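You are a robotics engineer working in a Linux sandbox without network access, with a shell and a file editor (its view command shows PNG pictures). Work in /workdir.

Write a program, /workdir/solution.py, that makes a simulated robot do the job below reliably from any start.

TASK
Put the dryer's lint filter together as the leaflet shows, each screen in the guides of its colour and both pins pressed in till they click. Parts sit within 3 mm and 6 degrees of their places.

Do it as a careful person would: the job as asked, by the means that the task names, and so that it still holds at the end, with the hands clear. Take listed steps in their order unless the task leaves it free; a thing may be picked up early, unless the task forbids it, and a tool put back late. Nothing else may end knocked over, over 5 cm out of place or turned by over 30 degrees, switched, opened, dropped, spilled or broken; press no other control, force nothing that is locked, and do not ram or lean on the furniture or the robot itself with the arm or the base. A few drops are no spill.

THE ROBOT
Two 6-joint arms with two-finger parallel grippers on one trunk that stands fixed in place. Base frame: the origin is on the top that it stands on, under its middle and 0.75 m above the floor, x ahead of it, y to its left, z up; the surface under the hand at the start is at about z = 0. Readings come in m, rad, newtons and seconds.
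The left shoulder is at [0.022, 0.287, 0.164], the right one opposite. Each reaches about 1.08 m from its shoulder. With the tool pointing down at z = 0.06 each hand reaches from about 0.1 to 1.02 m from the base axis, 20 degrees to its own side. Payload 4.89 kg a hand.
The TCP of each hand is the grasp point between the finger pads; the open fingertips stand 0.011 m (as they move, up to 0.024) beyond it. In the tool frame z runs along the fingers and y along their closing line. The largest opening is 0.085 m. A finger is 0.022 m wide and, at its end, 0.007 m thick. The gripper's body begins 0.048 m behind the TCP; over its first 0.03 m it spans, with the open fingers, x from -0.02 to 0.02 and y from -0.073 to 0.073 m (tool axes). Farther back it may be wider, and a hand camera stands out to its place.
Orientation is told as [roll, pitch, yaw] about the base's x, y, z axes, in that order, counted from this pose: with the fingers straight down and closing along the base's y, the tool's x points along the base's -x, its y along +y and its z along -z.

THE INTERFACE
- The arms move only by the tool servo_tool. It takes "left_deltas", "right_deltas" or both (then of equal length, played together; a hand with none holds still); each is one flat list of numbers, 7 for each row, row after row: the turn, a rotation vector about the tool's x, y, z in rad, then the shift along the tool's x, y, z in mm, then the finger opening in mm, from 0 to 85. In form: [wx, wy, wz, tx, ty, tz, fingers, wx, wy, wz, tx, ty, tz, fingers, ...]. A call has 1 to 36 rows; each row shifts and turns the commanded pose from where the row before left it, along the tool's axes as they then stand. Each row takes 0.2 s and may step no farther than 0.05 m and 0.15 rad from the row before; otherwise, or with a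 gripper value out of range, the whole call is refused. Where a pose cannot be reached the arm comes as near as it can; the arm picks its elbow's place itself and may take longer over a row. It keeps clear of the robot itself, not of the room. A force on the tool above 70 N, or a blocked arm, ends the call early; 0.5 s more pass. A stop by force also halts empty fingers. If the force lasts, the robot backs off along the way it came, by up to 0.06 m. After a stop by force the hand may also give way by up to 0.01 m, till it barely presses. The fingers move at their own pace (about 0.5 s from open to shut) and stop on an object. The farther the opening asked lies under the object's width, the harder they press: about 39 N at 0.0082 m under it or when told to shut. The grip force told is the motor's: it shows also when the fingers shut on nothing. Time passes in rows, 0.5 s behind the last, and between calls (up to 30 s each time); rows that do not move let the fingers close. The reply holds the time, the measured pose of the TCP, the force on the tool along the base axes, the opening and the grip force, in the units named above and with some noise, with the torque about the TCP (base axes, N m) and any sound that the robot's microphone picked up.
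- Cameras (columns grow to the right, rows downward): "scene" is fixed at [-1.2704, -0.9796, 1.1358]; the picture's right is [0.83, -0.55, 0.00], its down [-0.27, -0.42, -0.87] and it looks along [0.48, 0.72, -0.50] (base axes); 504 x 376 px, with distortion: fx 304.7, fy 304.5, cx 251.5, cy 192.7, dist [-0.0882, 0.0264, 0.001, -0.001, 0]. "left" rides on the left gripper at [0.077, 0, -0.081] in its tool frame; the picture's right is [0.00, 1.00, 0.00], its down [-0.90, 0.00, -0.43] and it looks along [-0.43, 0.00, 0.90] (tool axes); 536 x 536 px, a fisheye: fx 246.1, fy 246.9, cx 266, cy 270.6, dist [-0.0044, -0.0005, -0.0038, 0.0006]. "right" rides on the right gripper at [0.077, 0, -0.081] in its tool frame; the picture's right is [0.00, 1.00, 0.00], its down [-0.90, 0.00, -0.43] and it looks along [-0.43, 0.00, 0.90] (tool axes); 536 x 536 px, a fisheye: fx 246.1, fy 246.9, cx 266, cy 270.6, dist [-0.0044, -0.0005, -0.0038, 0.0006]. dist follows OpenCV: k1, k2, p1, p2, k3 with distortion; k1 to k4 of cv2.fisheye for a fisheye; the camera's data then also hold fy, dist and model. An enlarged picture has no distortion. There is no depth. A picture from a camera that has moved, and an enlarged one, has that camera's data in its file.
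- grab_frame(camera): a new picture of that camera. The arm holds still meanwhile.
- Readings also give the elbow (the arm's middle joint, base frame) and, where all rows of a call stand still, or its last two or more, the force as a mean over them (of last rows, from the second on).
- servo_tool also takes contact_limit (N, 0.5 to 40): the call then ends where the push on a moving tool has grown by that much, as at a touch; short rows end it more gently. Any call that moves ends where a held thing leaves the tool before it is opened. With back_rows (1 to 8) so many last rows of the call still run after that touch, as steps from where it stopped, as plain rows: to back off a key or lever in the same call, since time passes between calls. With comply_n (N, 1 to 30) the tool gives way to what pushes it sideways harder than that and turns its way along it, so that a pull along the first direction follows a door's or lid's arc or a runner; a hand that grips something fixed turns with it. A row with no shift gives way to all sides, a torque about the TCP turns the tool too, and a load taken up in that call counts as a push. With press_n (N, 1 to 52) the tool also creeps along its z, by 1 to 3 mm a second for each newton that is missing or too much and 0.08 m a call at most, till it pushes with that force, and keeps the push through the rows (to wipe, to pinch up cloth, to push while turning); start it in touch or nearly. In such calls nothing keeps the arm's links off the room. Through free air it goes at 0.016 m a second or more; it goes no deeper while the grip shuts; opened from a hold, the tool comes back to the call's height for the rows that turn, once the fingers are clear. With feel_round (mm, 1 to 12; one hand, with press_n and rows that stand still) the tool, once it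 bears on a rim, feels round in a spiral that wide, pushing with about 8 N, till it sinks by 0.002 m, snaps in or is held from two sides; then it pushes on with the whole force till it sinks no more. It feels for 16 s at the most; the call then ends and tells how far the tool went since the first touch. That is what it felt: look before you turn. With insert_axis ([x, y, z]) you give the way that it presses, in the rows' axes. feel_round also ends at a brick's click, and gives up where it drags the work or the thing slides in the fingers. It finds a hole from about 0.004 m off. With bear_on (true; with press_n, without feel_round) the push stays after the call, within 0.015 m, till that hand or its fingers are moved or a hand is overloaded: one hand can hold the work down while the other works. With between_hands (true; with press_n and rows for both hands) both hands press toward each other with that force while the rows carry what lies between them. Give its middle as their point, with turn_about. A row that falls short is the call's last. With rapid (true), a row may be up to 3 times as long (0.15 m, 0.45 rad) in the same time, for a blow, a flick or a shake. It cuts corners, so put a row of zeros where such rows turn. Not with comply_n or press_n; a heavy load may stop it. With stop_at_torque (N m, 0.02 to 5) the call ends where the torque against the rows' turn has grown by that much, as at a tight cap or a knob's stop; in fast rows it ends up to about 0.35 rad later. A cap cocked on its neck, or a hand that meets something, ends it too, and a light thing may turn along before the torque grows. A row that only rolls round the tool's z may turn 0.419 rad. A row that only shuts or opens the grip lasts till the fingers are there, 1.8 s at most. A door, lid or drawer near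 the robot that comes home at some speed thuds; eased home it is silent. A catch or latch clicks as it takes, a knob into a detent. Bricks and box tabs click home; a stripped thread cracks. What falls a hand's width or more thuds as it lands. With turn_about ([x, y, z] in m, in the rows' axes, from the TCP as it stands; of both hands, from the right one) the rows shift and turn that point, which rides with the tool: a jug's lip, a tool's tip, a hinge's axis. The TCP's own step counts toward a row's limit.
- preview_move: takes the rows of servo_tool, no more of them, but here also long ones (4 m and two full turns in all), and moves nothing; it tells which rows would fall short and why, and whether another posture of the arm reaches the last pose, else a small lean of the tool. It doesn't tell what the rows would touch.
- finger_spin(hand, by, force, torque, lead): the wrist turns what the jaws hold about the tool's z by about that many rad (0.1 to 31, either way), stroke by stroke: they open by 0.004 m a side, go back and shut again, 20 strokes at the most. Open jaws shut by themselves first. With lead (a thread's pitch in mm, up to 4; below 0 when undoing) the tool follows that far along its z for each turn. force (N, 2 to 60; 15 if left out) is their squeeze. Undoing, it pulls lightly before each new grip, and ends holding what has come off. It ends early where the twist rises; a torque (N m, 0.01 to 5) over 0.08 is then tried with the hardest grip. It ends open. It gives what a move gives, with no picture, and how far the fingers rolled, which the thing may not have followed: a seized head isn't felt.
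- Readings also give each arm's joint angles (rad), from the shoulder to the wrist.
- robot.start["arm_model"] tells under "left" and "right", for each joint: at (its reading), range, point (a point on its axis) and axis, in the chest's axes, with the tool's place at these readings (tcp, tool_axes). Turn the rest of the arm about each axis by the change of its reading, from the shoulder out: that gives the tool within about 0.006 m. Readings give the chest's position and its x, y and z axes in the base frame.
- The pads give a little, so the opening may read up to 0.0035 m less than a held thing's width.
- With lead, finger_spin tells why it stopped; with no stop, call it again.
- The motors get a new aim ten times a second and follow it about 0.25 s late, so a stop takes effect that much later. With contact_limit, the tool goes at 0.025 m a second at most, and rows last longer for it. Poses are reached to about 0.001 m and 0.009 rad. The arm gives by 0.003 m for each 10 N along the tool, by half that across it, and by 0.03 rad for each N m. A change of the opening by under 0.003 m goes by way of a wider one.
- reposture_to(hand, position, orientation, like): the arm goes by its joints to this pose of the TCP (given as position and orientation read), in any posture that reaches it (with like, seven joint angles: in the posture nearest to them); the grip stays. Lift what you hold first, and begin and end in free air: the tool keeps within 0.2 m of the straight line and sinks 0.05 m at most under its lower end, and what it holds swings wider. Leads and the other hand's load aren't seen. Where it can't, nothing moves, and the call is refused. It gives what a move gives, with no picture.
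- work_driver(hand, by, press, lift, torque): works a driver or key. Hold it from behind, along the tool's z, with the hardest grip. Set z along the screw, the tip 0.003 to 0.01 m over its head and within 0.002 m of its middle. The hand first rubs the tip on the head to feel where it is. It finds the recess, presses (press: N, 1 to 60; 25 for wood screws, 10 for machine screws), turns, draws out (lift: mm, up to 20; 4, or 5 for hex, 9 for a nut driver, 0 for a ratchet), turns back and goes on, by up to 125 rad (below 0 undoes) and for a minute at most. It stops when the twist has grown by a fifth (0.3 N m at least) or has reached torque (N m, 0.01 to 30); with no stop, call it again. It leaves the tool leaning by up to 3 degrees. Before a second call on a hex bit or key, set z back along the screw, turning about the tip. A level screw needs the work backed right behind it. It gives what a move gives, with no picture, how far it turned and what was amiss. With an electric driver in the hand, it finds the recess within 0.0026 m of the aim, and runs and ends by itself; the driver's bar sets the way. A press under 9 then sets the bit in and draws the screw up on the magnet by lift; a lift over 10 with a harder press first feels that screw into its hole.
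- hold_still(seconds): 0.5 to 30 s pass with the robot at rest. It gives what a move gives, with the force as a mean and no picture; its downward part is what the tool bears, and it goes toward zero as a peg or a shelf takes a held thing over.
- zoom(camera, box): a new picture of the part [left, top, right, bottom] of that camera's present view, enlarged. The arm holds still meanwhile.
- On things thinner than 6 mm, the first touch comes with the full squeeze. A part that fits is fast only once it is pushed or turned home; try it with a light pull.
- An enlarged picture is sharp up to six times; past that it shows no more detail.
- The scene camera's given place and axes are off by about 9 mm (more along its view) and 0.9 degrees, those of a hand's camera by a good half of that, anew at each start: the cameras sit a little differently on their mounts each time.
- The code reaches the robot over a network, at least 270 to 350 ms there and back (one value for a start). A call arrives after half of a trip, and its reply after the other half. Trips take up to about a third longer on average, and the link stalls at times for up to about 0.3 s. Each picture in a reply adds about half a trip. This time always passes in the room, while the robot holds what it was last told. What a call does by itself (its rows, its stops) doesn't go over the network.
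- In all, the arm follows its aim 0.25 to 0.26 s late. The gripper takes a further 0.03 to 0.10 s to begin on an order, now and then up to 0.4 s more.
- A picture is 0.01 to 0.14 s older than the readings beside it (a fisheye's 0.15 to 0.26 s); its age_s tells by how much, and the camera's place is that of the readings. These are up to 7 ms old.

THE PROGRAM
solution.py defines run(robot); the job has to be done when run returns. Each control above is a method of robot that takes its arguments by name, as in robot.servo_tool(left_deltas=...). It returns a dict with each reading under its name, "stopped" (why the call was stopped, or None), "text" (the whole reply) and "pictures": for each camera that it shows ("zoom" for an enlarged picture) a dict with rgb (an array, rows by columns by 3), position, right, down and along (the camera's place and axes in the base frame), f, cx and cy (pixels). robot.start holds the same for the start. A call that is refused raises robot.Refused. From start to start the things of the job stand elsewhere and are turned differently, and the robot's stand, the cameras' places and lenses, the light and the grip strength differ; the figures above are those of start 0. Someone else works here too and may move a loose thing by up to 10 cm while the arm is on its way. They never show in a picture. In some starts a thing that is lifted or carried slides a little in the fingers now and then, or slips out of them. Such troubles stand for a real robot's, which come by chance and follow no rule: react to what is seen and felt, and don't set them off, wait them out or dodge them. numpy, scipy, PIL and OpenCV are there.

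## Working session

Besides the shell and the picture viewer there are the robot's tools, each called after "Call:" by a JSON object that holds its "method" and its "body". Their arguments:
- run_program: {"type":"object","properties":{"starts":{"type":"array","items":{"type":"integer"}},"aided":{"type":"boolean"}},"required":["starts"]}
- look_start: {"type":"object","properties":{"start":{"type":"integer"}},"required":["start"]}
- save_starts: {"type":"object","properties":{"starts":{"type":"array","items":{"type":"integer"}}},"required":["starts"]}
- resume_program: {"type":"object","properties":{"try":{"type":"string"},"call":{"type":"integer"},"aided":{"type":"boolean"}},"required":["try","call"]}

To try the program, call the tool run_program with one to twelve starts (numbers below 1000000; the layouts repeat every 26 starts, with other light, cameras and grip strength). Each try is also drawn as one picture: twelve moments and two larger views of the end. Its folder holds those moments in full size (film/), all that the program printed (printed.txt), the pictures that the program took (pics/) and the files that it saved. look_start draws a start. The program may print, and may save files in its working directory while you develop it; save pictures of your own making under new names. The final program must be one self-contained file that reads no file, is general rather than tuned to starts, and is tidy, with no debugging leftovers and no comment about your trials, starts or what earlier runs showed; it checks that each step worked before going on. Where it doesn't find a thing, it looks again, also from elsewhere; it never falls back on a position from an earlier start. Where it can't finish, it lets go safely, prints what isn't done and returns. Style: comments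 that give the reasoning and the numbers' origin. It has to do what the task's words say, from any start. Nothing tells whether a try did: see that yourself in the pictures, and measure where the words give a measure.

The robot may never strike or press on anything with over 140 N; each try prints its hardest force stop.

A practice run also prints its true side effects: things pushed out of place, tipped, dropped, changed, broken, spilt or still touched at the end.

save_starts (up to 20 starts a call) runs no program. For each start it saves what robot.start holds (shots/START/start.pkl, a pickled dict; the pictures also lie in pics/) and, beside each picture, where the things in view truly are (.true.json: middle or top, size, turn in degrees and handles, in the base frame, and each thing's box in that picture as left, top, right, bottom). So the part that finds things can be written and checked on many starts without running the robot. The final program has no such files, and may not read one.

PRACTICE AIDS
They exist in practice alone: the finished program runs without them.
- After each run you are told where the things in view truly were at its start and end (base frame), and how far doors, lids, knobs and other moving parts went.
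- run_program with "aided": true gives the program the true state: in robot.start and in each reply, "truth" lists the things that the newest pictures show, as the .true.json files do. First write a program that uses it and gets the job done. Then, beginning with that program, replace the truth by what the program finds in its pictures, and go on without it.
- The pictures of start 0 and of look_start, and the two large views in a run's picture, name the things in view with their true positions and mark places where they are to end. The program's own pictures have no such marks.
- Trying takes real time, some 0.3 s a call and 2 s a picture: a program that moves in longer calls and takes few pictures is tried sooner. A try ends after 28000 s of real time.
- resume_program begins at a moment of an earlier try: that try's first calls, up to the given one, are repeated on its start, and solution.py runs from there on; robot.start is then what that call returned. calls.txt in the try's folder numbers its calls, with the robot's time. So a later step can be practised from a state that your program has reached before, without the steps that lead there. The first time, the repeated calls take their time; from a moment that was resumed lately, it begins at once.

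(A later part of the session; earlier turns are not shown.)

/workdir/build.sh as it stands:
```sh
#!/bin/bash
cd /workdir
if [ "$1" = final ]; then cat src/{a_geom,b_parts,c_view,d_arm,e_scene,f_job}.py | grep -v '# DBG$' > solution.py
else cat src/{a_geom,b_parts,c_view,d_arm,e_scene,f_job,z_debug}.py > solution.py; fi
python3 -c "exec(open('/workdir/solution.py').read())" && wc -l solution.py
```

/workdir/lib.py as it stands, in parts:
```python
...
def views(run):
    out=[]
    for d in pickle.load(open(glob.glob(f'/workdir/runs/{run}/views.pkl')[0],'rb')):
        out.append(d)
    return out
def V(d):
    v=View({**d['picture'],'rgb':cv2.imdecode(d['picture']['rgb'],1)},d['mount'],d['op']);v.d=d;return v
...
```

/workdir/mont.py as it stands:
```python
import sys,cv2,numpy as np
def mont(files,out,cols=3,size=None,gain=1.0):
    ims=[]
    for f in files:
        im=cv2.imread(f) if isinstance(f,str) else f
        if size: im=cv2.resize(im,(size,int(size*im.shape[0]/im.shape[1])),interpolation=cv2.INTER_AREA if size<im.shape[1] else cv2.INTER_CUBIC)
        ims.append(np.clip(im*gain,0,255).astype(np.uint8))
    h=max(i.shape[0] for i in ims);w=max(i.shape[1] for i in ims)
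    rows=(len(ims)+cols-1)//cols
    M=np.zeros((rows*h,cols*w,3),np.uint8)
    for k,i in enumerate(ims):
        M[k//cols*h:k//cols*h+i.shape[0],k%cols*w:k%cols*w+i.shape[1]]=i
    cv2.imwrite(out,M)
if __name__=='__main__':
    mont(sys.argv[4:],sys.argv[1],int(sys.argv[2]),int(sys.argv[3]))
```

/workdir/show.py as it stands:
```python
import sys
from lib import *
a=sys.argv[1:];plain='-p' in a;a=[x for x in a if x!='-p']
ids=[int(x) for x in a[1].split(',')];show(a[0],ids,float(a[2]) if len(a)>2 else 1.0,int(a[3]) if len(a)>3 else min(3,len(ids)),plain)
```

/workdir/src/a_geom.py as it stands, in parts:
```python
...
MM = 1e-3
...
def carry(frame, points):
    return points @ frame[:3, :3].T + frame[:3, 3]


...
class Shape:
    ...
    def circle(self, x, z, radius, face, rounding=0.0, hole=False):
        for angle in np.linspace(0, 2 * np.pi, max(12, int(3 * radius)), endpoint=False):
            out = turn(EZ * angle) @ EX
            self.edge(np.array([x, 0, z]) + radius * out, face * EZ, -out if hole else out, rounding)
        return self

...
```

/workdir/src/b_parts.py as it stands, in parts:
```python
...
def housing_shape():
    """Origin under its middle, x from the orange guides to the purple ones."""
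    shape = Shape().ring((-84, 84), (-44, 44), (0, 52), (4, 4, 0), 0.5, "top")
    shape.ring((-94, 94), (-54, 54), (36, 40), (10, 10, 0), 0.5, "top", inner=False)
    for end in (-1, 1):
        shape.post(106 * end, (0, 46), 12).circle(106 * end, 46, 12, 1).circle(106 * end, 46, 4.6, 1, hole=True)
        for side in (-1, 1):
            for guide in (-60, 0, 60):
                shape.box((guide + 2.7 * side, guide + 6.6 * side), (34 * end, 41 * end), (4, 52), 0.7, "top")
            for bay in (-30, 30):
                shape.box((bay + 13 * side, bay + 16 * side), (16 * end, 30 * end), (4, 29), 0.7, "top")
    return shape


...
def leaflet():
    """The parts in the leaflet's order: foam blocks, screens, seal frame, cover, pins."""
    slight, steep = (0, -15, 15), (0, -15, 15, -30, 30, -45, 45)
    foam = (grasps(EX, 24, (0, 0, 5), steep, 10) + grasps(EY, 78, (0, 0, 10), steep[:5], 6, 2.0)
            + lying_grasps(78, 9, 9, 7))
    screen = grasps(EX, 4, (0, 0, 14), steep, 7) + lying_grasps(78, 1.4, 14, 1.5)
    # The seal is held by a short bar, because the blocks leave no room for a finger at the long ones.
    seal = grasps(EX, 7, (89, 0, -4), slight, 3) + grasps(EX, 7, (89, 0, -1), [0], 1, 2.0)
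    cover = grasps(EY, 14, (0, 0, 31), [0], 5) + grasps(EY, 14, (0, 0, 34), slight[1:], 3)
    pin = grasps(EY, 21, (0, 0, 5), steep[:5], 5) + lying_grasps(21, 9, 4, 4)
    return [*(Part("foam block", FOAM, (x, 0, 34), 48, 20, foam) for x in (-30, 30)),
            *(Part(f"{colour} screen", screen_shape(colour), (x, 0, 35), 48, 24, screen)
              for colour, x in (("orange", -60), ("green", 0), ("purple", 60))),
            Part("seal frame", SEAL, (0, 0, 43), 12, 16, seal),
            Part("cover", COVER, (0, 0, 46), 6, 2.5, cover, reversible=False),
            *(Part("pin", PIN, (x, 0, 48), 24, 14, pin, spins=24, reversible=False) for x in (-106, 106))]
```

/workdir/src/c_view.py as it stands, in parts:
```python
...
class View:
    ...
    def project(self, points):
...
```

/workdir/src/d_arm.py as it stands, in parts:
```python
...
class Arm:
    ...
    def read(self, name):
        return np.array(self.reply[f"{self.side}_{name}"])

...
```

```bash
cd /workdir && cut -c1-330 runs/009_start0/log.txt | head -120; cat lib.py
```

```text
 13.5 v2 c9 find_housing <183.8 18.3 1.2|-0.1 -0.7 125.1> 0.943
 24.5 v6 c17 mount <-2.3 6.2 -7.4|-0.1 -0.6 0.2>
 24.5 v6 c17 follow [1.76 -1.41 0.00 0.00 -0.00 -7.83] (0.664 0.928)
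 37.9 v9 c29 survey foam block ((<381.6 84.5 29.6|0.1 -0.5 -98.8> 0.999) (<140.5 271.5 30.3|-179.9 0.4 26.4> 0.934))
 37.9 v9 c29 survey orange screen ((<363.5 196.6 39.8|-0.1 1.2 89.5> 0.801))
 37.9 v9 c29 survey green screen ((<363.6 306.6 39.7|-179.9 1.3 90.0> 0.707))
 37.9 v9 c29 survey purple screen ((<364.1 253.0 40.3|180.0 -1.3 90.2> 0.774))
 37.9 v9 c29 survey seal frame ((<259.8 -254.9 21.9|0.4 -0.2 89.9> 0.82) (<260.3 -218.2 13.1|0.3 3.1 89.9> 0.656))
 37.9 v9 c29 survey cover ((<389.5 -255.5 6.5|-0.0 0.2 89.9> 0.868))
 37.9 v9 c29 survey pin ((<378.8 34.1 19.6|1.1 1.3 -149.4> 0.996) (<356.8 151.2 19.6|1.7 -0.0 -40.6> 0.996))
 37.9 v9 c30 plan 0.0677 0.024 <381.6 84.5 58.9|-180.0 0.0 171.2> 59
 62.8 v11 c36 inspect foam block <383.5 85.2 29.8|-0.4 0.3 -98.4> 0.999 1
 62.8 v11 c37 plan 0.000844 0.024 <383.5 85.2 59.1|180.0 -0.0 171.6> 59
 74.8 v11 c41 gripped 0.024 [-0.51 0.47 0.42 -5.39 -2.23 -1.13]
 80.7 v12 c47 hold [-0.12 0.01 0.44 -3.04 3.10 -2.04] 1 0.024
 80.7 v13 c48 follow [-0.04 0.07 0.00 0.00 0.00 0.65] (0.952 0.954)
 84.6 v14 c50 hold [-0.04 0.02 0.24 -0.67 2.60 -0.72] 1 0.024
 84.6 v15 c51 follow [0.02 -0.03 0.00 0.00 0.00 -0.11] (0.956 0.959)
 84.6 v15 c51 correct [-0.81 0.40 0.59 0.14 -1.22 1.90] 0
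 88.4 v15 c52   reply stopped in row 9 (right hand): the force on the tool changed by as much as was asked; the commanded pose now lies on the row's line, as far along as the tool got <167.4 41.3 109.5|-179.8 0.2 -145.0> [1.80 -0.30 0.90] [-0.03 0.00 0.02]
 88.4 v15 c52 lowered 45.6 [1.80 -0.30 0.90] [-0.03 0.00 0.02]
 91.3 v16 c57 hold [-0.07 0.04 0.02 -0.55 1.86 0.11] 1 0.024
 91.3 v17 c58 follow [-0.07 -0.17 0.00 0.00 0.00 0.21] (0.952 0.952)
 95.2 v18 c60 hold [-0.01 -0.00 0.02 -0.27 1.55 -0.04] 1 0.024
 95.2 v19 c61 follow [0.20 -0.09 0.00 0.00 0.00 0.28] (0.968 0.963)
 95.2 v19 c61 correct [-0.13 -0.36 0.21 -1.76 -3.25 2.29] 0
103.7 v19 c63   reply stopped in row 19 (right hand): the force on the tool changed by as much as was asked; the commanded pose now lies on the row's line, as far along as the tool got <168.0 40.8 66.9|-179.7 0.7 -145.5> [0.40 0.20 0.90] [0.01 0.02 0.02]
103.7 v19 c63 lowered 2.92 [0.40 0.20 0.90] [0.01 0.02 0.02]
110.3 v20 c68 follow [-0.11 0.47 0.00 -0.00 0.00 0.37] (0.973 0.975)
110.3 v21 c69 seated foam block [-0.55 0.40 -2.34 0.27 -4.15 1.66] 1 (1 1 1 0.893 0.893 0.567 0.55 0.534 0.518)
110.3 v21 c69   truth <186.0 17.0 0.0|0.0 0.0 -55.0> <185.6 17.2 0.0|-0.0 0.0 -55.2> (filter foam [-30 -0.98 37] 0)
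110.3 v21 c70 plan 0.215 0.024 <140.5 271.5 59.6|180.0 0.0 -63.6> 63
119.7 v23 c76 inspect foam block <141.8 272.1 30.3|179.8 -0.4 26.1> 0.999 1
119.7 v23 c77 plan 0.00102 0.024 <141.8 272.1 59.6|-180.0 -0.0 -63.9> 63
131.6 v23 c81 gripped 0.0243 [0.00 -0.50 -0.68 -0.00 0.00 4.76]
138.5 v24 c87 hold [-0.49 -0.04 0.08 3.74 1.42 -3.12] 1 0.0243
138.5 v25 c88 follow [-0.04 -0.26 0.00 0.00 0.00 -1.37] (0.942 0.94)
142.3 v26 c90 hold [-0.10 0.01 0.07 0.30 1.61 -0.24] 1 0.0243
142.3 v27 c91 follow [-0.08 -0.03 0.00 0.00 0.00 0.43] (0.941 0.939)
142.3 v27 c91 correct [0.12 -0.07 0.38 2.79 -1.21 3.62] 0
150.8 v27 c93   reply stopped in row 19 (right hand): the force on the tool changed by as much as was asked; the commanded pose now lies on the row's line, as far along as the tool got <201.7 -7.6 65.7|179.9 0.1 -145.6> [0.10 -0.30 0.80] [0.03 -0.02 -0.04]
150.8 v27 c93 lowered 2.28 [0.10 -0.30 0.80] [0.03 -0.02 -0.04]
157.2 v28 c98 follow [-0.07 0.13 0.00 0.00 0.00 -0.52] (0.931 0.935)
157.2 v29 c99 seated foam block [-0.25 -0.66 -2.25 2.06 -4.16 4.09] 1 (1 1 1 0.895 0.897 0.862 0.867 0.222 0.15)
157.2 v29 c99   truth <186.0 17.0 0.0|0.0 0.0 -55.0> <185.4 17.0 0.0|-0.0 0.0 -55.3> (filter foam [-30 -0.98 37] 0) (filter foam [29 -0.66 37] 0)
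157.2 v29 c100 plan 1.02 0.004 <363.5 196.6 78.4|-180.0 0.0 179.5> 40
165.6 v31 c106 inspect orange screen <364.9 198.0 39.5|0.2 0.0 90.0> 0.844 0.951
165.6 v31 c107 plan 0.935 0.004 <364.9 198.0 78.1|-180.0 -0.0 -180.0> 40
176.2 v31 c111 gripped 0.0041 [-0.71 -0.33 -0.50 -1.99 3.00 -5.17]
182.3 v32 c117 hold [-0.05 -0.05 0.04 -1.89 -0.35 -0.44] 0.919 0.0041
182.3 v33 c118 follow [0.08 -0.32 -0.00 0.00 0.00 0.27] (0.942 0.937)
186.2 v34 c120 hold [-0.08 0.03 0.05 -1.01 -0.51 -0.63] 0.905 0.0041
186.2 v35 c121 follow [0.12 0.29 0.00 0.00 0.00 0.28] (0.965 0.965)
186.2 v35 c121 correct [-0.24 -0.34 0.07 -2.22 -2.83 2.83] 0
193.9 v35 c123   reply stopped in row 16 (right hand): the force on the tool changed by as much as was asked; the commanded pose now lies on the row's line, as far along as the tool got <150.7 66.2 83.2|-180.0 -0.1 -145.4> [-0.10 -0.20 0.70] [0.01 -0.02 0.01]
193.9 v35 c123 lowered 9.48 [-0.10 -0.20 0.70] [0.01 -0.02 0.01]
200.5 v36 c128 follow [0.00 -0.08 0.00 0.00 -0.00 -0.38] (0.974 0.977)
200.5 v37 c129 seated orange screen [-0.29 -0.44 -2.85 -0.79 -0.31 2.16] 0.949 (0.949 0.92 0.899 0.864 0.859 0.875 0.714 0.739 0.713)
200.5 v37 c129   truth <186.0 17.0 0.0|0.0 0.0 -55.0> <185.6 16.9 0.0|-0.0 0.0 -55.3> (orange mesh [-60 -0.57 38] 0) (filter foam [-31 -0.41 37] 0) (filter foam [29 -0.66 37] 0)
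200.5 v37 c129 PRINT no way to take the orange screen; looking again
203.2 v37 c130 PRINT no way to take the orange screen; looking again
204.5 v37 c131 PRINT no way to take the orange screen; looking again
205.8 v37 c132 PRINT no way to take the orange screen; looking again
207.1 v37 c133 PRINT no way to take the orange screen; looking again
208.4 v37 c134 PRINT no way to take the orange screen; looking again
209.6 v37 c135 PRINT no way to take the orange screen; looking again
210.9 v37 c136 PRINT no way to take the orange screen; looking again
212.2 v37 c137 PRINT no way to take the orange screen; looking again
215.1 v37 c139 PRINT not fitted: orange screen, green screen, purple screen, seal frame, cover, pin, pin
215.1 v37 c139 real 218 cpu 35.7
import pickle,glob
for f in ('a_geom','b_parts','c_view'): exec(open(f'/workdir/src/{f}.py').read())
np.set_printoptions(precision=4,suppress=True,linewidth=200)
from mont import mont
def load(f,mount=np.eye(4)):
    r=pickle.load(open(f,'rb')); v=View(list(r['pictures'].values())[0],mount,r['read']['right_opening']); v.r=r; return v
def draw(v,items,scale=1.5,others=(),reach=0.8e-3):
    im=cv2.resize((255*(v.rgb[...,::-1]/255)**.7).astype('u1'),None,fx=scale,fy=scale,interpolation=cv2.INTER_CUBIC)
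    for sh,T in items:
        m=match_edges(v,sh,T,reach,others)
        if not len(m[0]): continue
        ag=edge_equations(m,T[:3,3],reach)[2]
        for p,a in zip((v.project(m[0])+.5)*scale-.5,ag): cv2.circle(im,tuple(int(x*16) for x in p),20,(0,255,0) if a else (0,0,255),-1,cv2.LINE_AA,4)
    return im
def bundle(groups,build,dims,free,mount=np.eye(4),reaches=(2,1.5,1,.8,.8,.6),fitmount=True,planar=True,verbose=True):
    """groups: list of [views,pose]; fits poses, mount and the named dims"""
    dims=dict(dims)
    for reach in np.array(reaches)*MM:
        sh=build(**dims); alt=[build(**{**dims,k:dims[k]+1e-4}) for k in free]
        n=6+6*len(groups)+len(free); A=[];b=[];ags=[]
        from scipy.spatial import cKDTree
        tree=cKDTree(sh.edges[:,:3])
        for gi,(views,T) in enumerate(groups):
            for v in views:
                if fitmount: v.mount=mount
                m=match_edges(v,sh,T,reach)
                if not len(m[0]): continue
                rows,side,ag=edge_equations(m,T[:3,3],reach); J=np.zeros((len(side),n))
                J[:,6+6*gi:12+6*gi]=rows
                rc,_,_=edge_equations(m,v.eye,reach); Rt=v.told[:3,:3]
                J[:,:3]=-rc[:,:3]@Rt; J[:,3:6]=-rc[:,3:]@Rt
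                idx=tree.query(carry(inv(T),m[0]))[1]
                for k,a in enumerate(alt):
                    if len(a.edges)!=len(sh.edges): continue
                    J[:,6+6*len(groups)+k]=np.sum(rows[:,:3]*((a.edges[idx,:3]-sh.edges[idx,:3])/1e-4@T[:3,:3].T),1)
                A.append(J);b.append(side);ags.append(ag.mean())
        P=np.ones(n)*1.; pb=np.zeros(n)
        if not fitmount: P[:6]=1e9
        if planar:
            for gi in range(len(groups)): P[6+6*gi+(2 if planar==1 else 3):6+6*gi+5]=1e9
        x=np.linalg.lstsq(np.vstack(A+[np.diag(P)]),np.concatenate(b+[pb]),rcond=1e-14)[0]
        mount=nudged(mount,x[:6])
        for gi,g in enumerate(groups): g[1]=nudged(g[1],x[6+6*gi:12+6*gi])
        for k,name in enumerate(free): dims[name]+=x[6+6*len(groups)+k]
    if fitmount:
        for g in groups:
            for v in g[0]: v.mount=mount
    if verbose: print('agree',np.round(ags,2),'rms',np.sqrt(np.mean(np.concatenate(b)**2)),'mount',gap(np.eye(4),mount),{k:round(float(dims[k]),2) for k in free})
    return mount,dims
import inspect,time
from scipy.spatial import cKDTree
def defaults(f): return {k:p.default for k,p in inspect.signature(f).parameters.items() if k!='colour'}
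def multi(groups,models,mounts,free,reaches,tilt=False,verbose=True,fitmount=True):
    """groups: dicts start,model,views,pose(None: tool). models: name->(build,dims). free: list of (model,dim)"""
    S=list(mounts)
    for reach in np.array(reaches)*MM:
        sh={m:b(**d) for m,(b,d) in models.items()}
        alt=[models[m][0](**{**models[m][1],k:models[m][1][k]+1e-4}) for m,k in free]
        o1=6*len(S);o2=o1+6*len(groups);n=o2+len(free);N=np.zeros((n,n));B=np.zeros(n);res=[]
        for gi,g in enumerate(groups):
            s=sh[g['model']];tree=cKDTree(s.edges[:,:3]);si=S.index(g['start']);g['ag']=[]
            for v in g['views']:
                v.mount=mounts[g['start']];T=v.tool if g['pose'] is None else g['pose']
                r=reach if g['pose'] is not None else min(reach,1e-3)
                m=match_edges(v,s,T,r)
                if not len(m[0]): continue
                rows,side,ag=edge_equations(m,T[:3,3],r);J=np.zeros((len(side),n))
                if g['pose'] is not None: J[:,o1+6*gi:o1+6*gi+6]=rows
                rc=edge_equations(m,v.eye,r)[0];Rt=v.told[:3,:3]
                J[:,6*si:6*si+3]=-rc[:,:3]@Rt;J[:,6*si+3:6*si+6]=-rc[:,3:]@Rt
                idx=tree.query(carry(inv(T),m[0]))[1]
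                for k,a in enumerate(alt):
                    if free[k][0]!=g['model'] or len(a.edges)!=len(s.edges): continue
                    J[:,o2+k]=np.sum(rows[:,:3]*((a.edges[idx,:3]-s.edges[idx,:3])/1e-4@T[:3,:3].T),1)
                N+=J.T@J;B+=J.T@side;g['ag'].append(round(ag.mean(),2));res.append(side)
        P=np.ones(n);P[o2:]=4
        if not fitmount: P[:o1]=1e18
        for gi,g in enumerate(groups):
            if not g.get('free'): P[o1+6*gi+2:o1+6*gi+5]=1e18
        x=np.linalg.solve(N+np.diag(P),B)
        for si,s in enumerate(S): mounts[s]=nudged(mounts[s],x[6*si:6*si+6])
        for gi,g in enumerate(groups):
            if g['pose'] is not None: g['pose']=nudged(g['pose'],x[o1+6*gi:o1+6*gi+6])
        for k,(m,d) in enumerate(free): models[m][1][d]+=x[o2+k]
    for g in groups:
        for v in g['views']: v.mount=mounts[g['start']]
    if verbose:
        print('rms',np.sqrt(np.mean(np.concatenate(res)**2)))
        for g in groups: print(g['start'],g['model'],np.array(g['ag']),gap(np.eye(4),mounts[g['start']] if g['pose'] is None else g['pose']))
        for m in models: print(m,', '.join(f'{k}={models[m][1][k]:.2f}' for mm,k in free if mm==m))
SH={'housing':HOUSING,'cover':COVER,'blue':FOAM,'black':SEAL,'red':PIN,**{c:screen_shape(c) for c in('orange','green','purple')}}
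def views(run):
    out=[]
    for d in pickle.load(open(glob.glob(f'/workdir/runs/{run}/views.pkl')[0],'rb')):
        out.append(d)
    return out
def V(d):
    v=View({**d['picture'],'rgb':cv2.imdecode(d['picture']['rgb'],1)},d['mount'],d['op']);v.d=d;return v
def show(run,ids,scale=1.0,cols=3,plain=False):
    D=views(run);ims=[]
    for i in ids:
        v=V(D[i]);im=cv2.resize((255*(v.rgb[...,::-1]/255)**.7).astype('u1'),None,fx=scale,fy=scale,interpolation=cv2.INTER_CUBIC)
        for n,(T,q,oth,_) in ({} if plain else v.d['fits']).items():
            m=match_edges(v,SH[n],T,.8e-3,[(SH[a],b) for a,b in oth])
            if not len(m[0]): continue
            for p,a in zip((v.project(m[0])+.5)*scale-.5,edge_equations(m,T[:3,3],.8e-3)[2]): cv2.circle(im,tuple(int(x*16) for x in p),16,(0,255,0) if a else (0,0,255),-1,cv2.LINE_AA,4)
        cv2.putText(im,str(i),(4,20),0,.7,(0,255,255),2);ims.append(im)
    mont(ims,'/workdir/v/a.png',cols)
```

```bash
cd /workdir && rm -f src/e1.py src/e2.py src/e3.py src/e_base.py src/e_eye.py && python3 - <<'E'
import re
p='src/b_parts.py';s=open(p).read()
s=s.replace("(4, 52), 0.7","(7, 52), 0.7").replace("(4, 29), 0.7","(7, 29), 0.7")
s=s.replace("(x, 0, 34), 48, 20","(x, 0, 37), 45, 20").replace("(x, 0, 35), 48, 24","(x, 0, 38), 45, 24")
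open(p,'w').write(s)
E
./build.sh; python3 show.py 009_start0 35,36,37 1.0 3 -p
```

```text
1436 solution.py
```

View /workdir/v/a.png

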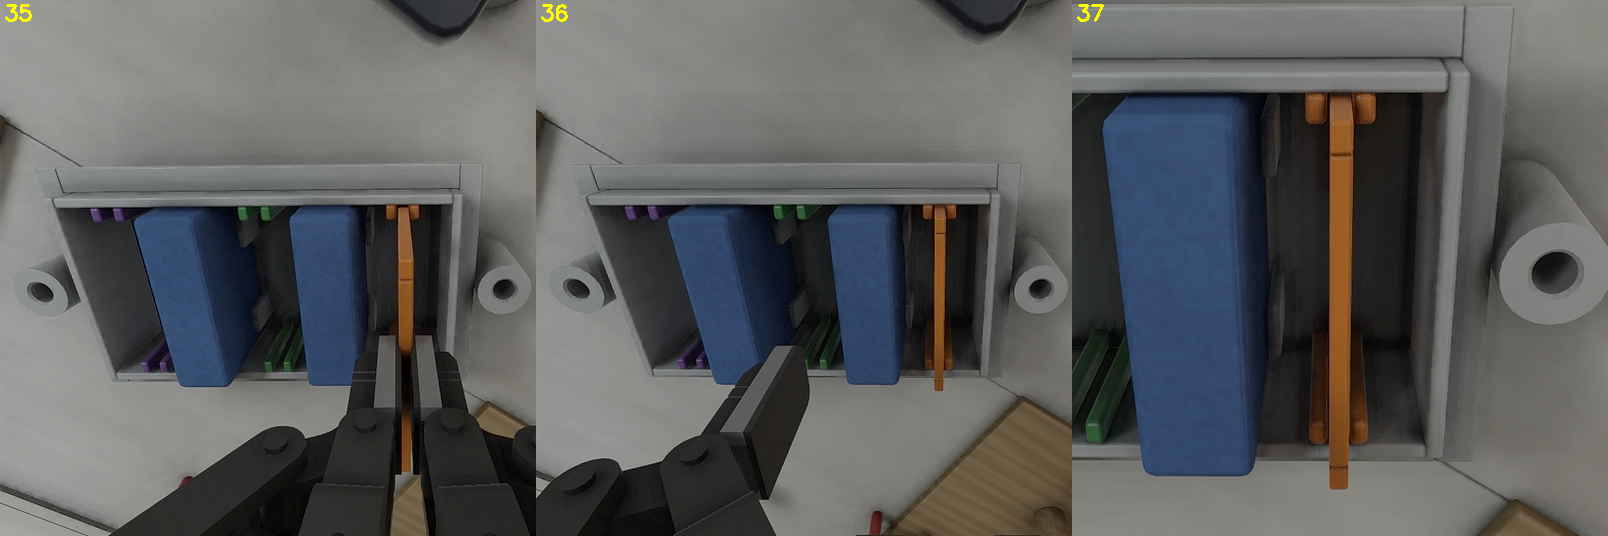

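Call:
{"method": "run_program", "body": {"starts": [0,1], "aided": true}}

```text
start 0: the program ran to its end; ended at 207 s after 129 calls; force stops 0; side effects: none; picture: runs/010_start0/film.png
truly, at the start (base frame, m): filter housing middle [0.186, 0.017, 0.026], turned -55.0 degrees; orange mesh screen middle [0.365, 0.198, 0.039], turned -90.0 degrees; green mesh screen middle [0.365, 0.308, 0.039], turned -90.0 degrees; purple mesh screen middle [0.365, 0.253, 0.039], turned -90.0 degrees; filter foam block middle [0.383, 0.085, 0.03], turned -99.0 degrees; filter foam block middle [0.142, 0.272, 0.03], turned 26.0 degrees; seal frame middle [0.261, -0.254, 0.023], turned -90.0 degrees; filter cover middle [0.391, -0.254, 0.032], turned -90.0 degrees; locking pin middle [0.38, 0.035, 0.02], turned -115.0 degrees; locking pin middle [0.358, 0.152, 0.02], turned 55.0 degrees; lint filter leaflet middle [0.56, 0.018, 0.133], turned -90.0 degrees; lint filter parts board middle [0.31, 0.253, 0.017], turned -90.0 degrees; cream trolley middle [0.488, 0.525, 0.382], turned -90.0 degrees; trolley castor middle [0.307, 0.433, 0.028], turned to 0.0 degrees (shut 0.0, open 360.0); lint filter fittings board middle [0.325, -0.254, 0.01], turned -90.0 degrees; trolley wheel middle [0.302, 0.433, 0.015], turned to 0.0 degrees (shut 0.0, open 360.0)
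truly, at the end (base frame, m): filter housing middle [0.186, 0.017, 0.026], turned -55.0 degrees; orange mesh screen middle [0.152, 0.066, 0.038], turned -55.0 degrees; green mesh screen middle [0.365, 0.308, 0.039], turned -90.0 degrees; purple mesh screen middle [0.365, 0.253, 0.039], turned -90.0 degrees; filter foam block middle [0.168, 0.042, 0.037], turned -55.0 degrees; filter foam block middle [0.202, -0.008, 0.037], turned -56.0 degrees; seal frame middle [0.261, -0.254, 0.023], turned -90.0 degrees; filter cover middle [0.391, -0.254, 0.032], turned -90.0 degrees; locking pin middle [0.38, 0.035, 0.02], turned -115.0 degrees; locking pin middle [0.358, 0.152, 0.02], turned 55.0 degrees; lint filter parts board middle [0.31, 0.253, 0.017], turned -90.0 degrees; top white drawer unit drawer middle [0.169, -0.17, -0.111], slid to 0.0 (shut 0.0, open 0.475); lint filter fittings board middle [0.325, -0.254, 0.01], turned -90.0 degrees; lint filter leaflet middle [0.56, 0.018, 0.133], turned -90.0 degrees; trolley castor middle [0.307, 0.433, 0.028], turned to 0.0 degrees (shut 0.0, open 360.0); trolley wheel middle [0.302, 0.433, 0.015], turned to 0.0 degrees (shut 0.0, open 360.0)
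truly, parts that move: trolley castor turns from 0 (shut) to 360 (open) degrees: 0 at the start, 0 to 0 on the way, 0 at the end; trolley wheel turns from 0 (shut) to 360 (open) degrees: 0 at the start, 0 to 0 on the way, 0 at the end; top white drawer unit drawer slides from 0 (shut) to 475 (open) mm: 0 at the start, 0 to 0 on the way, 0 at the end; second white drawer unit drawer slides from 0 (shut) to 475 (open) mm: 0 at the start, 0 to 0 on the way, 0 at the end; trolley castor turns from 0 (shut) to 360 (open) degrees: 0 at the start, 0 to 0 on the way, 0 at the end; trolley wheel turns from 0 (shut) to 360 (open) degrees: 0 at the start, 0 to 0 on the way, 0 at the end; trolley castor turns from 0 (shut) to 360 (open) degrees: 0 at the start, 0 to 0 on the way, 0 at the end; trolley wheel turns from 0 (shut) to 360 (open) degrees: 0 at the start, 0 to 0 on the way, 0 at the end
no way to take the orange screen; looking again
no way to take the orange screen; looking again
no way to take the orange screen; looking again
no way to take the orange screen; looking again
no way to take the orange screen; looking again
no way to take the orange screen; looking again
no way to take the orange screen; looking again
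no way to take the orange screen; looking again
no way to take the orange screen; looking again
not fitted: orange screen, green screen, purple screen, seal frame, cover, pin, pin

start 1: the program ran to its end; ended at 352 s after 226 calls; force stops 0; side effects: none; picture: runs/010_start1/film.png
truly, at the start (base frame, m): filter housing middle [0.319, 0.026, 0.026], turned -112.0 degrees; orange mesh screen middle [0.387, 0.202, 0.039], turned -90.0 degrees; green mesh screen middle [0.388, 0.312, 0.039], turned -90.0 degrees; purple mesh screen middle [0.387, 0.257, 0.039], turned -90.0 degrees; filter foam block middle [0.077, 0.161, 0.03], turned 37.0 degrees; filter foam block middle [0.182, 0.058, 0.03], turned -162.0 degrees; seal frame middle [0.25, -0.245, 0.023], turned -91.0 degrees; filter cover middle [0.38, -0.246, 0.032], turned -91.0 degrees; locking pin middle [0.181, 0.312, 0.02], turned -141.0 degrees; locking pin middle [0.277, 0.189, 0.028], turned 37.0 degrees; lint filter leaflet middle [0.56, 0.018, 0.133], turned -90.0 degrees; cream trolley middle [0.488, 0.525, 0.382], turned -90.0 degrees; lint filter parts board middle [0.332, 0.258, 0.017], turned -90.0 degrees; trolley castor middle [0.307, 0.433, 0.028], turned to 0.0 degrees (shut 0.0, open 360.0); trolley wheel middle [0.302, 0.433, 0.015], turned to 0.0 degrees (shut 0.0, open 360.0); lint filter fittings board middle [0.314, -0.245, 0.01], turned -91.0 degrees
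truly, at the end (base frame, m): filter housing middle [0.319, 0.025, 0.026], turned -112.0 degrees; orange mesh screen middle [0.341, 0.081, 0.038], turned -112.0 degrees; green mesh screen middle [0.319, 0.025, 0.038], turned -111.0 degrees; purple mesh screen middle [0.297, -0.03, 0.038], turned 68.0 degrees; filter foam block middle [0.33, 0.053, 0.037], turned 68.0 degrees; filter foam block middle [0.307, -0.003, 0.037], turned -112.0 degrees; seal frame middle [0.318, 0.024, 0.049], turned 69.0 degrees; filter cover middle [0.38, -0.246, 0.032], turned -91.0 degrees; locking pin middle [0.181, 0.312, 0.02], turned -141.0 degrees; locking pin middle [0.277, 0.189, 0.028], turned 37.0 degrees; lint filter fittings board middle [0.314, -0.245, 0.01], turned -91.0 degrees; lint filter leaflet middle [0.56, 0.018, 0.133], turned -90.0 degrees; top white drawer unit drawer middle [0.169, -0.17, -0.111], slid to 0.0 (shut 0.0, open 0.475); lint filter parts board middle [0.332, 0.258, 0.017], turned -90.0 degrees
truly, parts that move: trolley castor turns from 0 (shut) to 360 (open) degrees: 0 at the start, 0 to 0 on the way, 0 at the end; trolley wheel turns from 0 (shut) to 360 (open) degrees: 0 at the start, 0 to 0 on the way, 0 at the end; top white drawer unit drawer slides from 0 (shut) to 475 (open) mm: 0 at the start, 0 to 0 on the way, 0 at the end; right white cupboard door turns from 0 (shut) to 108 (open) degrees: 0 at the start, 0 to 0 on the way, 0 at the end; second white drawer unit drawer slides from 0 (shut) to 475 (open) mm: 0 at the start, 0 to 0 on the way, 0 at the end; trolley wheel turns from 0 (shut) to 360 (open) degrees: 0 at the start, 0 to 0 on the way, 0 at the end; trolley wheel turns from 0 (shut) to 360 (open) degrees: 0 at the start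, 0 to 0 on the way, 0 at the end; third white drawer unit drawer slides from 0 (shut) to 475 (open) mm: 0 at the start, 0 to 0 on the way, 0 at the end
no way to take the seal frame; looking again
no way to take the seal frame; looking again
no way to take the seal frame; looking again
no way to take the seal frame; looking again
no way to take the seal frame; looking again
no way to take the seal frame; looking again
not fitted: seal frame, cover, pin, pin
```

```bash
cd /workdir && grep -v "PRINT" runs/010_start0/log.txt | sed 's/reply stopped in row/stop row/; s/(right hand): the force on the tool changed.*the tool got//' | cut -c1-250 | tail -22; echo; grep -v "PRINT" runs/010_start1/log.txt | sed 's/reply stopped in row/stop row/; s/(right hand): the force on the tool changed.*the tool got//' | grep -v follow | cut -c1-250 | tail -52
```

```text
130.1 v21 c78 follow [-0.49 0.19 0.00 0.00 0.00 -0.75] (0.93 0.932)
134.1 v22 c80 hold [-0.03 -0.00 0.09 0.03 1.56 -0.20] 1 0.0239
134.1 v23 c81 follow [0.22 -0.25 0.00 0.00 0.00 0.83] (0.948 0.945)
134.1 v23 c81 correct [-0.74 -0.33 -0.59 -1.94 3.60 -2.61] 0
142.5 v23 c83 lowered 0.175 [-0.10 0.70 -0.70] [-0.01 -0.01 -0.04]
148.9 v24 c88 follow [0.26 0.13 0.00 0.00 0.00 -0.16] (0.941 0.945)
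148.9 v25 c89 seated foam block [0.44 -0.57 0.19 -2.97 -1.81 4.90] 0.981 (0.981 0.981 0.981 0.981 0.893 0.879 0.567 0.203)
148.9 v25 c89   truth <186.0 17.0 0.0|0.0 0.0 -55.0> <185.7 17.2 0.0|0.0 0.0 -55.3> (filter foam [-29 -0.16 37] 0) (filter foam [29 -0.66 37] 0)
148.9 v25 c90 plan 0.862 0.004 <363.7 196.6 78.9|-180.0 0.0 179.6> 40
157.2 v27 c96 inspect orange screen <364.9 198.3 38.8|0.2 -0.1 89.9> 0.867 0.97
157.2 v27 c97 plan 0.772 0.004 <364.9 198.3 77.4|180.0 -0.0 179.9> 40
167.5 v27 c101 gripped 0.0041 [-1.60 0.12 0.41 -3.01 -2.99 -3.05]
173.5 v28 c107 hold [-0.67 0.12 -0.33 -0.97 -2.20 -2.76] 1 0.0041
173.5 v29 c108 follow [-0.41 -0.18 -0.00 0.00 0.00 0.33] (0.932 0.934)
177.3 v30 c110 hold [-0.08 -0.12 -0.04 0.05 -0.19 1.61] 0.875 0.0041
177.3 v31 c111 follow [0.19 0.03 -0.00 0.00 0.00 -0.14] (0.947 0.946)
177.3 v31 c111 correct [0.64 -0.07 -0.32 -3.97 -4.86 0.36] 0
185.6 v31 c113 lowered 0.143 [0.20 -0.50 0.40] [0.02 -0.04 0.00]
191.9 v32 c118 follow [0.55 -0.82 -0.00 0.00 0.00 -0.70] (0.963 0.97)
191.9 v33 c119 seated orange screen [-0.10 0.61 -3.93 3.65 2.37 -0.75] 0.945 (0.944 0.945 0.91 0.881 0.872 0.82 0.696 0.692)
191.9 v33 c119   truth <186.0 17.0 0.0|0.0 0.0 -55.0> <186.0 16.2 0.0|0.0 0.0 -55.3> (orange mesh [-60 0.25 38] 0) (filter foam [-31 -0.41 37] 0) (filter foam [30 -1.23 37] 0)
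206.9 v33 c129 real 198 cpu 38

131.6 v23 c81 correct [0.07 -0.41 -0.63 -0.19 -5.36 -2.64] 0
140.1 v23 c83 lowered 0.201 [1.10 -0.50 0.00] [-0.03 -0.04 0.02]
146.4 v25 c89 seated foam block [-0.23 -0.85 0.45 3.92 -5.61 -5.17] 1 (1 1 1 0.526 0.542 0.525 0.509 0.537)
146.4 v25 c89   truth <319.0 26.0 0.0|0.0 0.0 -112.0> <318.9 25.6 0.0|-0.0 -0.0 -111.6> (filter foam [-29 0.08 37] 0) (filter foam [30 -1.01 37] 0)
146.4 v25 c90 plan 0.953 0.004 <384.4 201.3 77.9|-178.3 2.3 178.4> 39
154.1 v27 c96 inspect orange screen <386.7 202.1 39.0|-0.0 0.1 89.5> 0.797 0.988
154.1 v27 c97 plan 1.17 0.004 <386.7 202.1 77.6|-180.0 0.0 179.5> 39
164.3 v27 c101 gripped 0.004 [-0.48 1.17 -0.12 -2.06 -6.98 0.24]
169.3 v28 c107 hold [-0.06 -0.00 -0.02 2.86 0.17 0.86] 0.979 0.004
173.1 v30 c110 hold [0.03 0.10 -0.02 -1.03 0.58 -1.82] 0.957 0.004
173.1 v31 c111 correct [0.84 -0.85 -1.94 -5.18 -1.33 -0.36] 0
181.8 v31 c113   stop row 18  <339.9 81.7 76.5|179.7 0.3 158.3> [-0.30 0.30 0.80] [-0.03 0.00 -0.02]
181.8 v31 c113 lowered -0.0797 [-0.30 0.30 0.80] [-0.03 0.00 -0.02]
188.5 v33 c119 seated orange screen [-0.21 -0.07 -0.04 14 -8.89 1.30] 0.955 (0.955 0.875 0.813 0.81 0.756 0.704 0.713 0.763)
188.5 v33 c119   truth <319.0 25.0 0.0|0.0 0.0 -112.0> <318.6 24.7 0.0|-0.0 -0.0 -111.7> (orange mesh [-60 -0.58 38] 0) (filter foam [-31 0.26 37] 0) (filter foam [30 -1.01 37] 0)
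188.5 v33 c120 plan 1.79 0.004 <381.0 311.3 76.2|-180.0 15.0 178.7> 34
196.2 v35 c126 inspect green screen <387.2 312.4 39.4|0.1 0.3 89.6> 0.769 0.977
196.2 v35 c127 plan 1.73 0.004 <380.8 312.5 77.2|-180.0 15.0 179.6> 30
211.9 v35 c131 gripped 0.004 [-0.95 -1.29 -0.02 -0.00 -0.20 -3.81]
218.1 v36 c137 hold [-0.39 0.07 -0.09 1.40 -0.85 2.42] 0.98 0.004
221.9 v38 c140 hold [-0.22 -0.16 -0.01 2.79 -0.58 0.68] 0.98 0.004
221.9 v39 c141 correct [-0.27 1.40 -0.66 4.51 -0.44 2.23] 0
225.8 v39 c142   stop row 10  <312.2 28.2 118.9|179.5 15.0 158.2> [0.10 0.60 -0.80] [0.00 0.04 0.00]
225.8 v39 c142 lowered 43.4 [0.10 0.60 -0.80] [0.00 0.04 0.00]
228.6 v40 c147 hold [-0.02 0.09 -0.00 0.88 0.13 -0.33] 0.98 0.004
232.4 v42 c150 hold [0.01 -0.08 0.00 -0.78 -0.07 1.49] 0.98 0.004
232.4 v43 c151 correct [-0.37 -0.14 -1.04 2.17 1.29 2.78] 0
240.8 v43 c153 lowered 0.765 [-0.90 0.40 1.90] [-0.03 -0.03 -0.03]
247.9 v45 c159 seated green screen [-0.04 0.12 -0.41 12 -5.87 -7.81] 0.924 (0.924 0.836 0.77 0.693 0.675 0.764 0.754 0.803)
247.9 v45 c159   truth <319.0 25.0 0.0|0.0 0.0 -112.0> <319.1 25.0 0.0|-0.0 -0.0 -111.5> (orange mesh [-60 -0.58 38] 0) (green mesh  [0.00 0.00 38] 0) (filter foam [-30 -0.29 37] 0) (filter foam [29 -0.08 37] 0)
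247.9 v45 c160 plan 1.46 0.004 <386.7 256.7 78.0|180.0 0.0 179.0> 36
255.5 v47 c166 inspect purple screen <387.2 256.7 39.6|0.4 0.7 89.3> 0.772 0.97
255.5 v47 c167 plan 1.41 0.004 <387.2 256.7 78.2|-180.0 -0.0 179.3> 36
266.6 v47 c171 gripped 0.0041 [1.38 0.57 0.60 -2.07 -5.97 0.56]
275.6 v48 c177 hold [0.49 0.12 0.14 0.26 0.78 -2.61] 0.848 0.0041
279.3 v50 c180 hold [0.32 0.02 0.07 -0.80 0.22 -0.48] 0.848 0.0041
279.3 v51 c181 correct [-0.73 0.61 0.15 0.11 3.97 -4.92] 0
287.5 v51 c183   stop row 18  <295.7 -30.1 78.0|-179.8 0.3 -21.6> [-0.30 0.20 1.00] [0.01 -0.03 -0.01]
287.5 v51 c183 lowered 1.17 [-0.30 0.20 1.00] [0.01 -0.03 -0.01]
294.1 v53 c189 seated purple screen [-0.43 -0.53 -0.42 -20 8.61 3.46] 0.84 (0.84 0.769 0.787 0.756 0.723 0.602 0.578 0.608)
294.1 v53 c189   truth <319.0 25.0 0.0|0.0 0.0 -112.0> <318.1 25.1 0.0|-0.0 -0.0 -111.6> (orange mesh [-60 -0.58 38] 0) (green mesh  [0.00 0.00 38] 0) (purple mesh [59 0.21 38] 0) (filter foam [-30 -0.29 37] 0) (filter foam [30 -0.64 37] 0)
294.1 v53 c190 plan 2.55 0.007 <250.9 -156.9 43.8|-180.0 0.0 -0.7> 9
302.2 v55 c196 inspect seal frame <249.4 -245.1 22.6|-0.4 -0.0 89.5> 0.951 0.951
302.2 v55 c197 plan 2.5 0.007 <250.2 -156.1 43.3|-180.0 -0.0 -0.5> 9
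317.7 v55 c201 gripped 0.0074 [-0.67 -0.70 0.82 3.03 2.97 -0.15]
328.3 v56 c207 hold [1.42 -0.08 0.73 0.49 6.39 -0.56] 0.95 0.0074
332.1 v58 c210 hold [0.09 -0.04 0.08 1.35 -0.85 1.16] 0.811 0.0074
332.1 v59 c211 correct [-1.66 -0.69 -0.37 1.89 4.37 5.98] 0.014
336.2 v59 c213 lowered 13.6 [-0.10 -0.20 0.00] [-0.04 0.05 0.01]
342.3 v61 c219 seated seal frame [-0.19 0.45 -6.11 11 6.76 4.81] 0.691 (0.678 0.691 0.658)
342.3 v61 c219   truth <319.0 25.0 0.0|0.0 0.0 -112.0> <318.8 25.0 0.0|-0.0 -0.0 -111.6> (orange mesh [-60 -0.58 38] 0) (green mesh  [0.00 0.00 38] 0) (purple mesh [59 0.21 38] 0) (filter foam [-30 -0.29 37] 0) (filter foam [30 -0.64 37] 0) (seal fra
352.2 v61 c226 real 344 cpu 45.9
```

```bash
cd /workdir && python3 show.py 010_start1 57,59,60,61,45,53 1.0 3 -p
```

```text
(no output)
```

View /workdir/v/a.png

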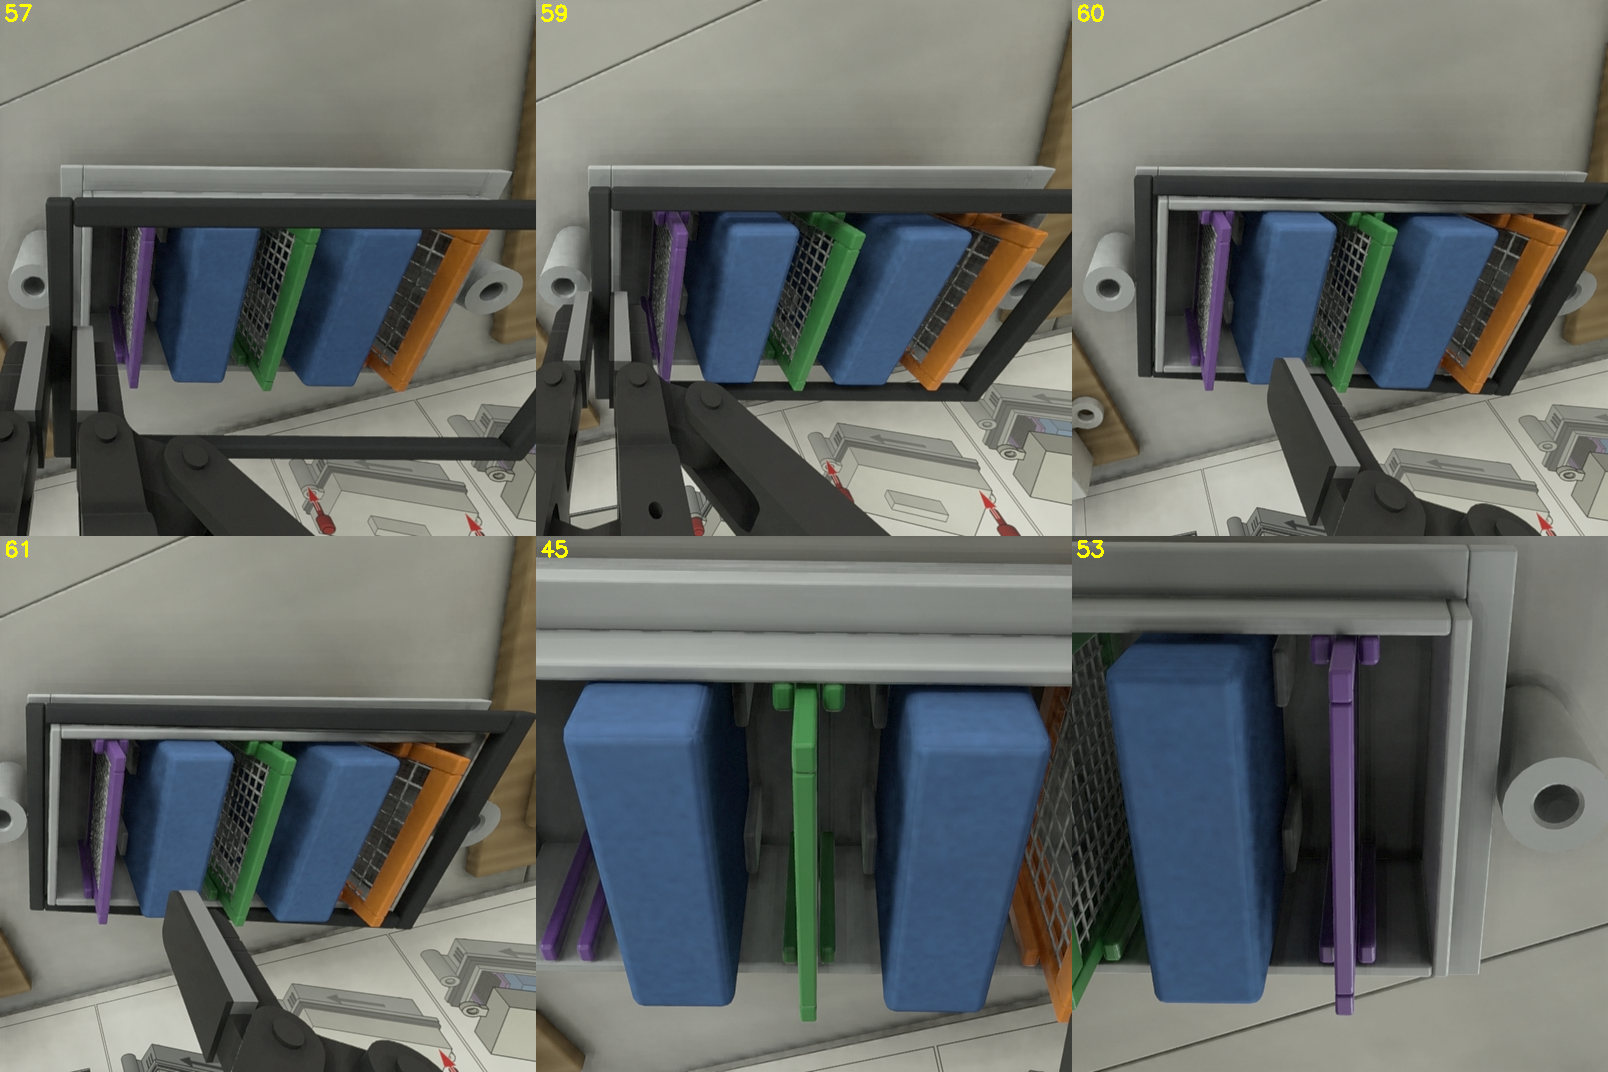

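View /workdir/runs/010_start1/film.png

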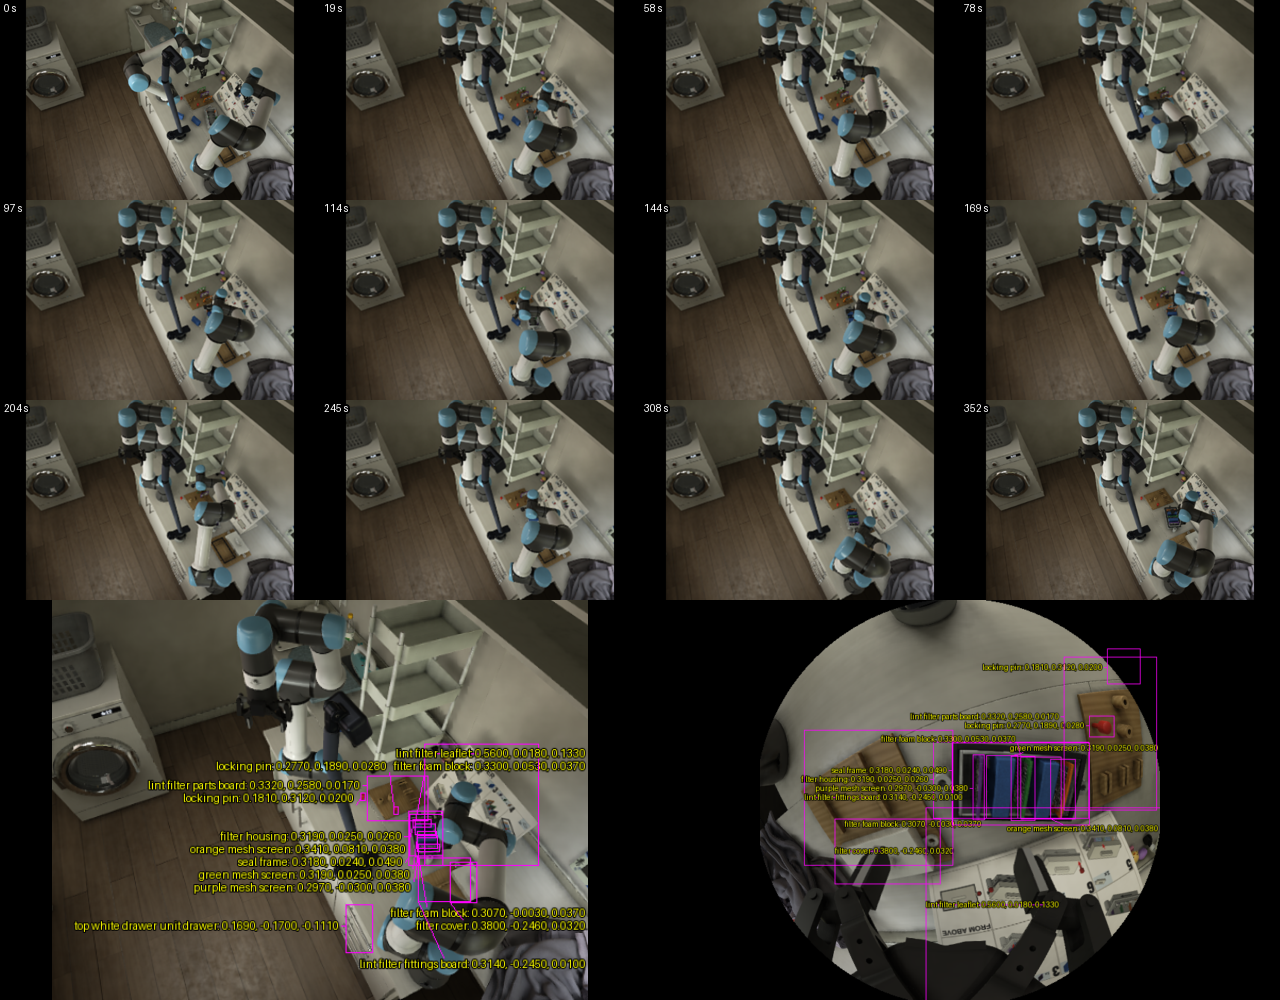

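```bash
cd /workdir && ls v pics | head -60; cat > t17.py <<'E'
from lib import *
D=views('010_start1');ims=[]
for i in (3,5,53,60):
    v=V(D[i]);
    T=[D[k]['fits']['housing'][0] for k in range(i,0,-1) if 'housing' in D[k]['fits']][0]
    sc=1.5
    im=cv2.resize((255*(v.rgb[...,::-1]/255)**1.0).astype('u1'),None,fx=sc,fy=sc,interpolation=cv2.INTER_CUBIC)
    im=np.clip((im.astype(float)-60)*2,0,255).astype('u1')
    for (x,y,z,c) in ((94,54,40,(0,0,255)),(94,54,46,(0,255,0)),(84,44,46,(255,0,0))):
        P=np.array([[a*x,b*y,z] for a in np.linspace(-1,1,13) for b in np.linspace(-1,1,9) if abs(a)==1 or abs(b)==1])*MM
        for p in (v.project(carry(T,P))+.5)*sc-.5: cv2.circle(im,tuple(int(q*16) for q in p),24,c,-1,cv2.LINE_AA,4)
    ims.append(im)
mont(ims,'v/a.png',2)
E
python3 t17.py
```

```text
pics:

v:
a.png
```

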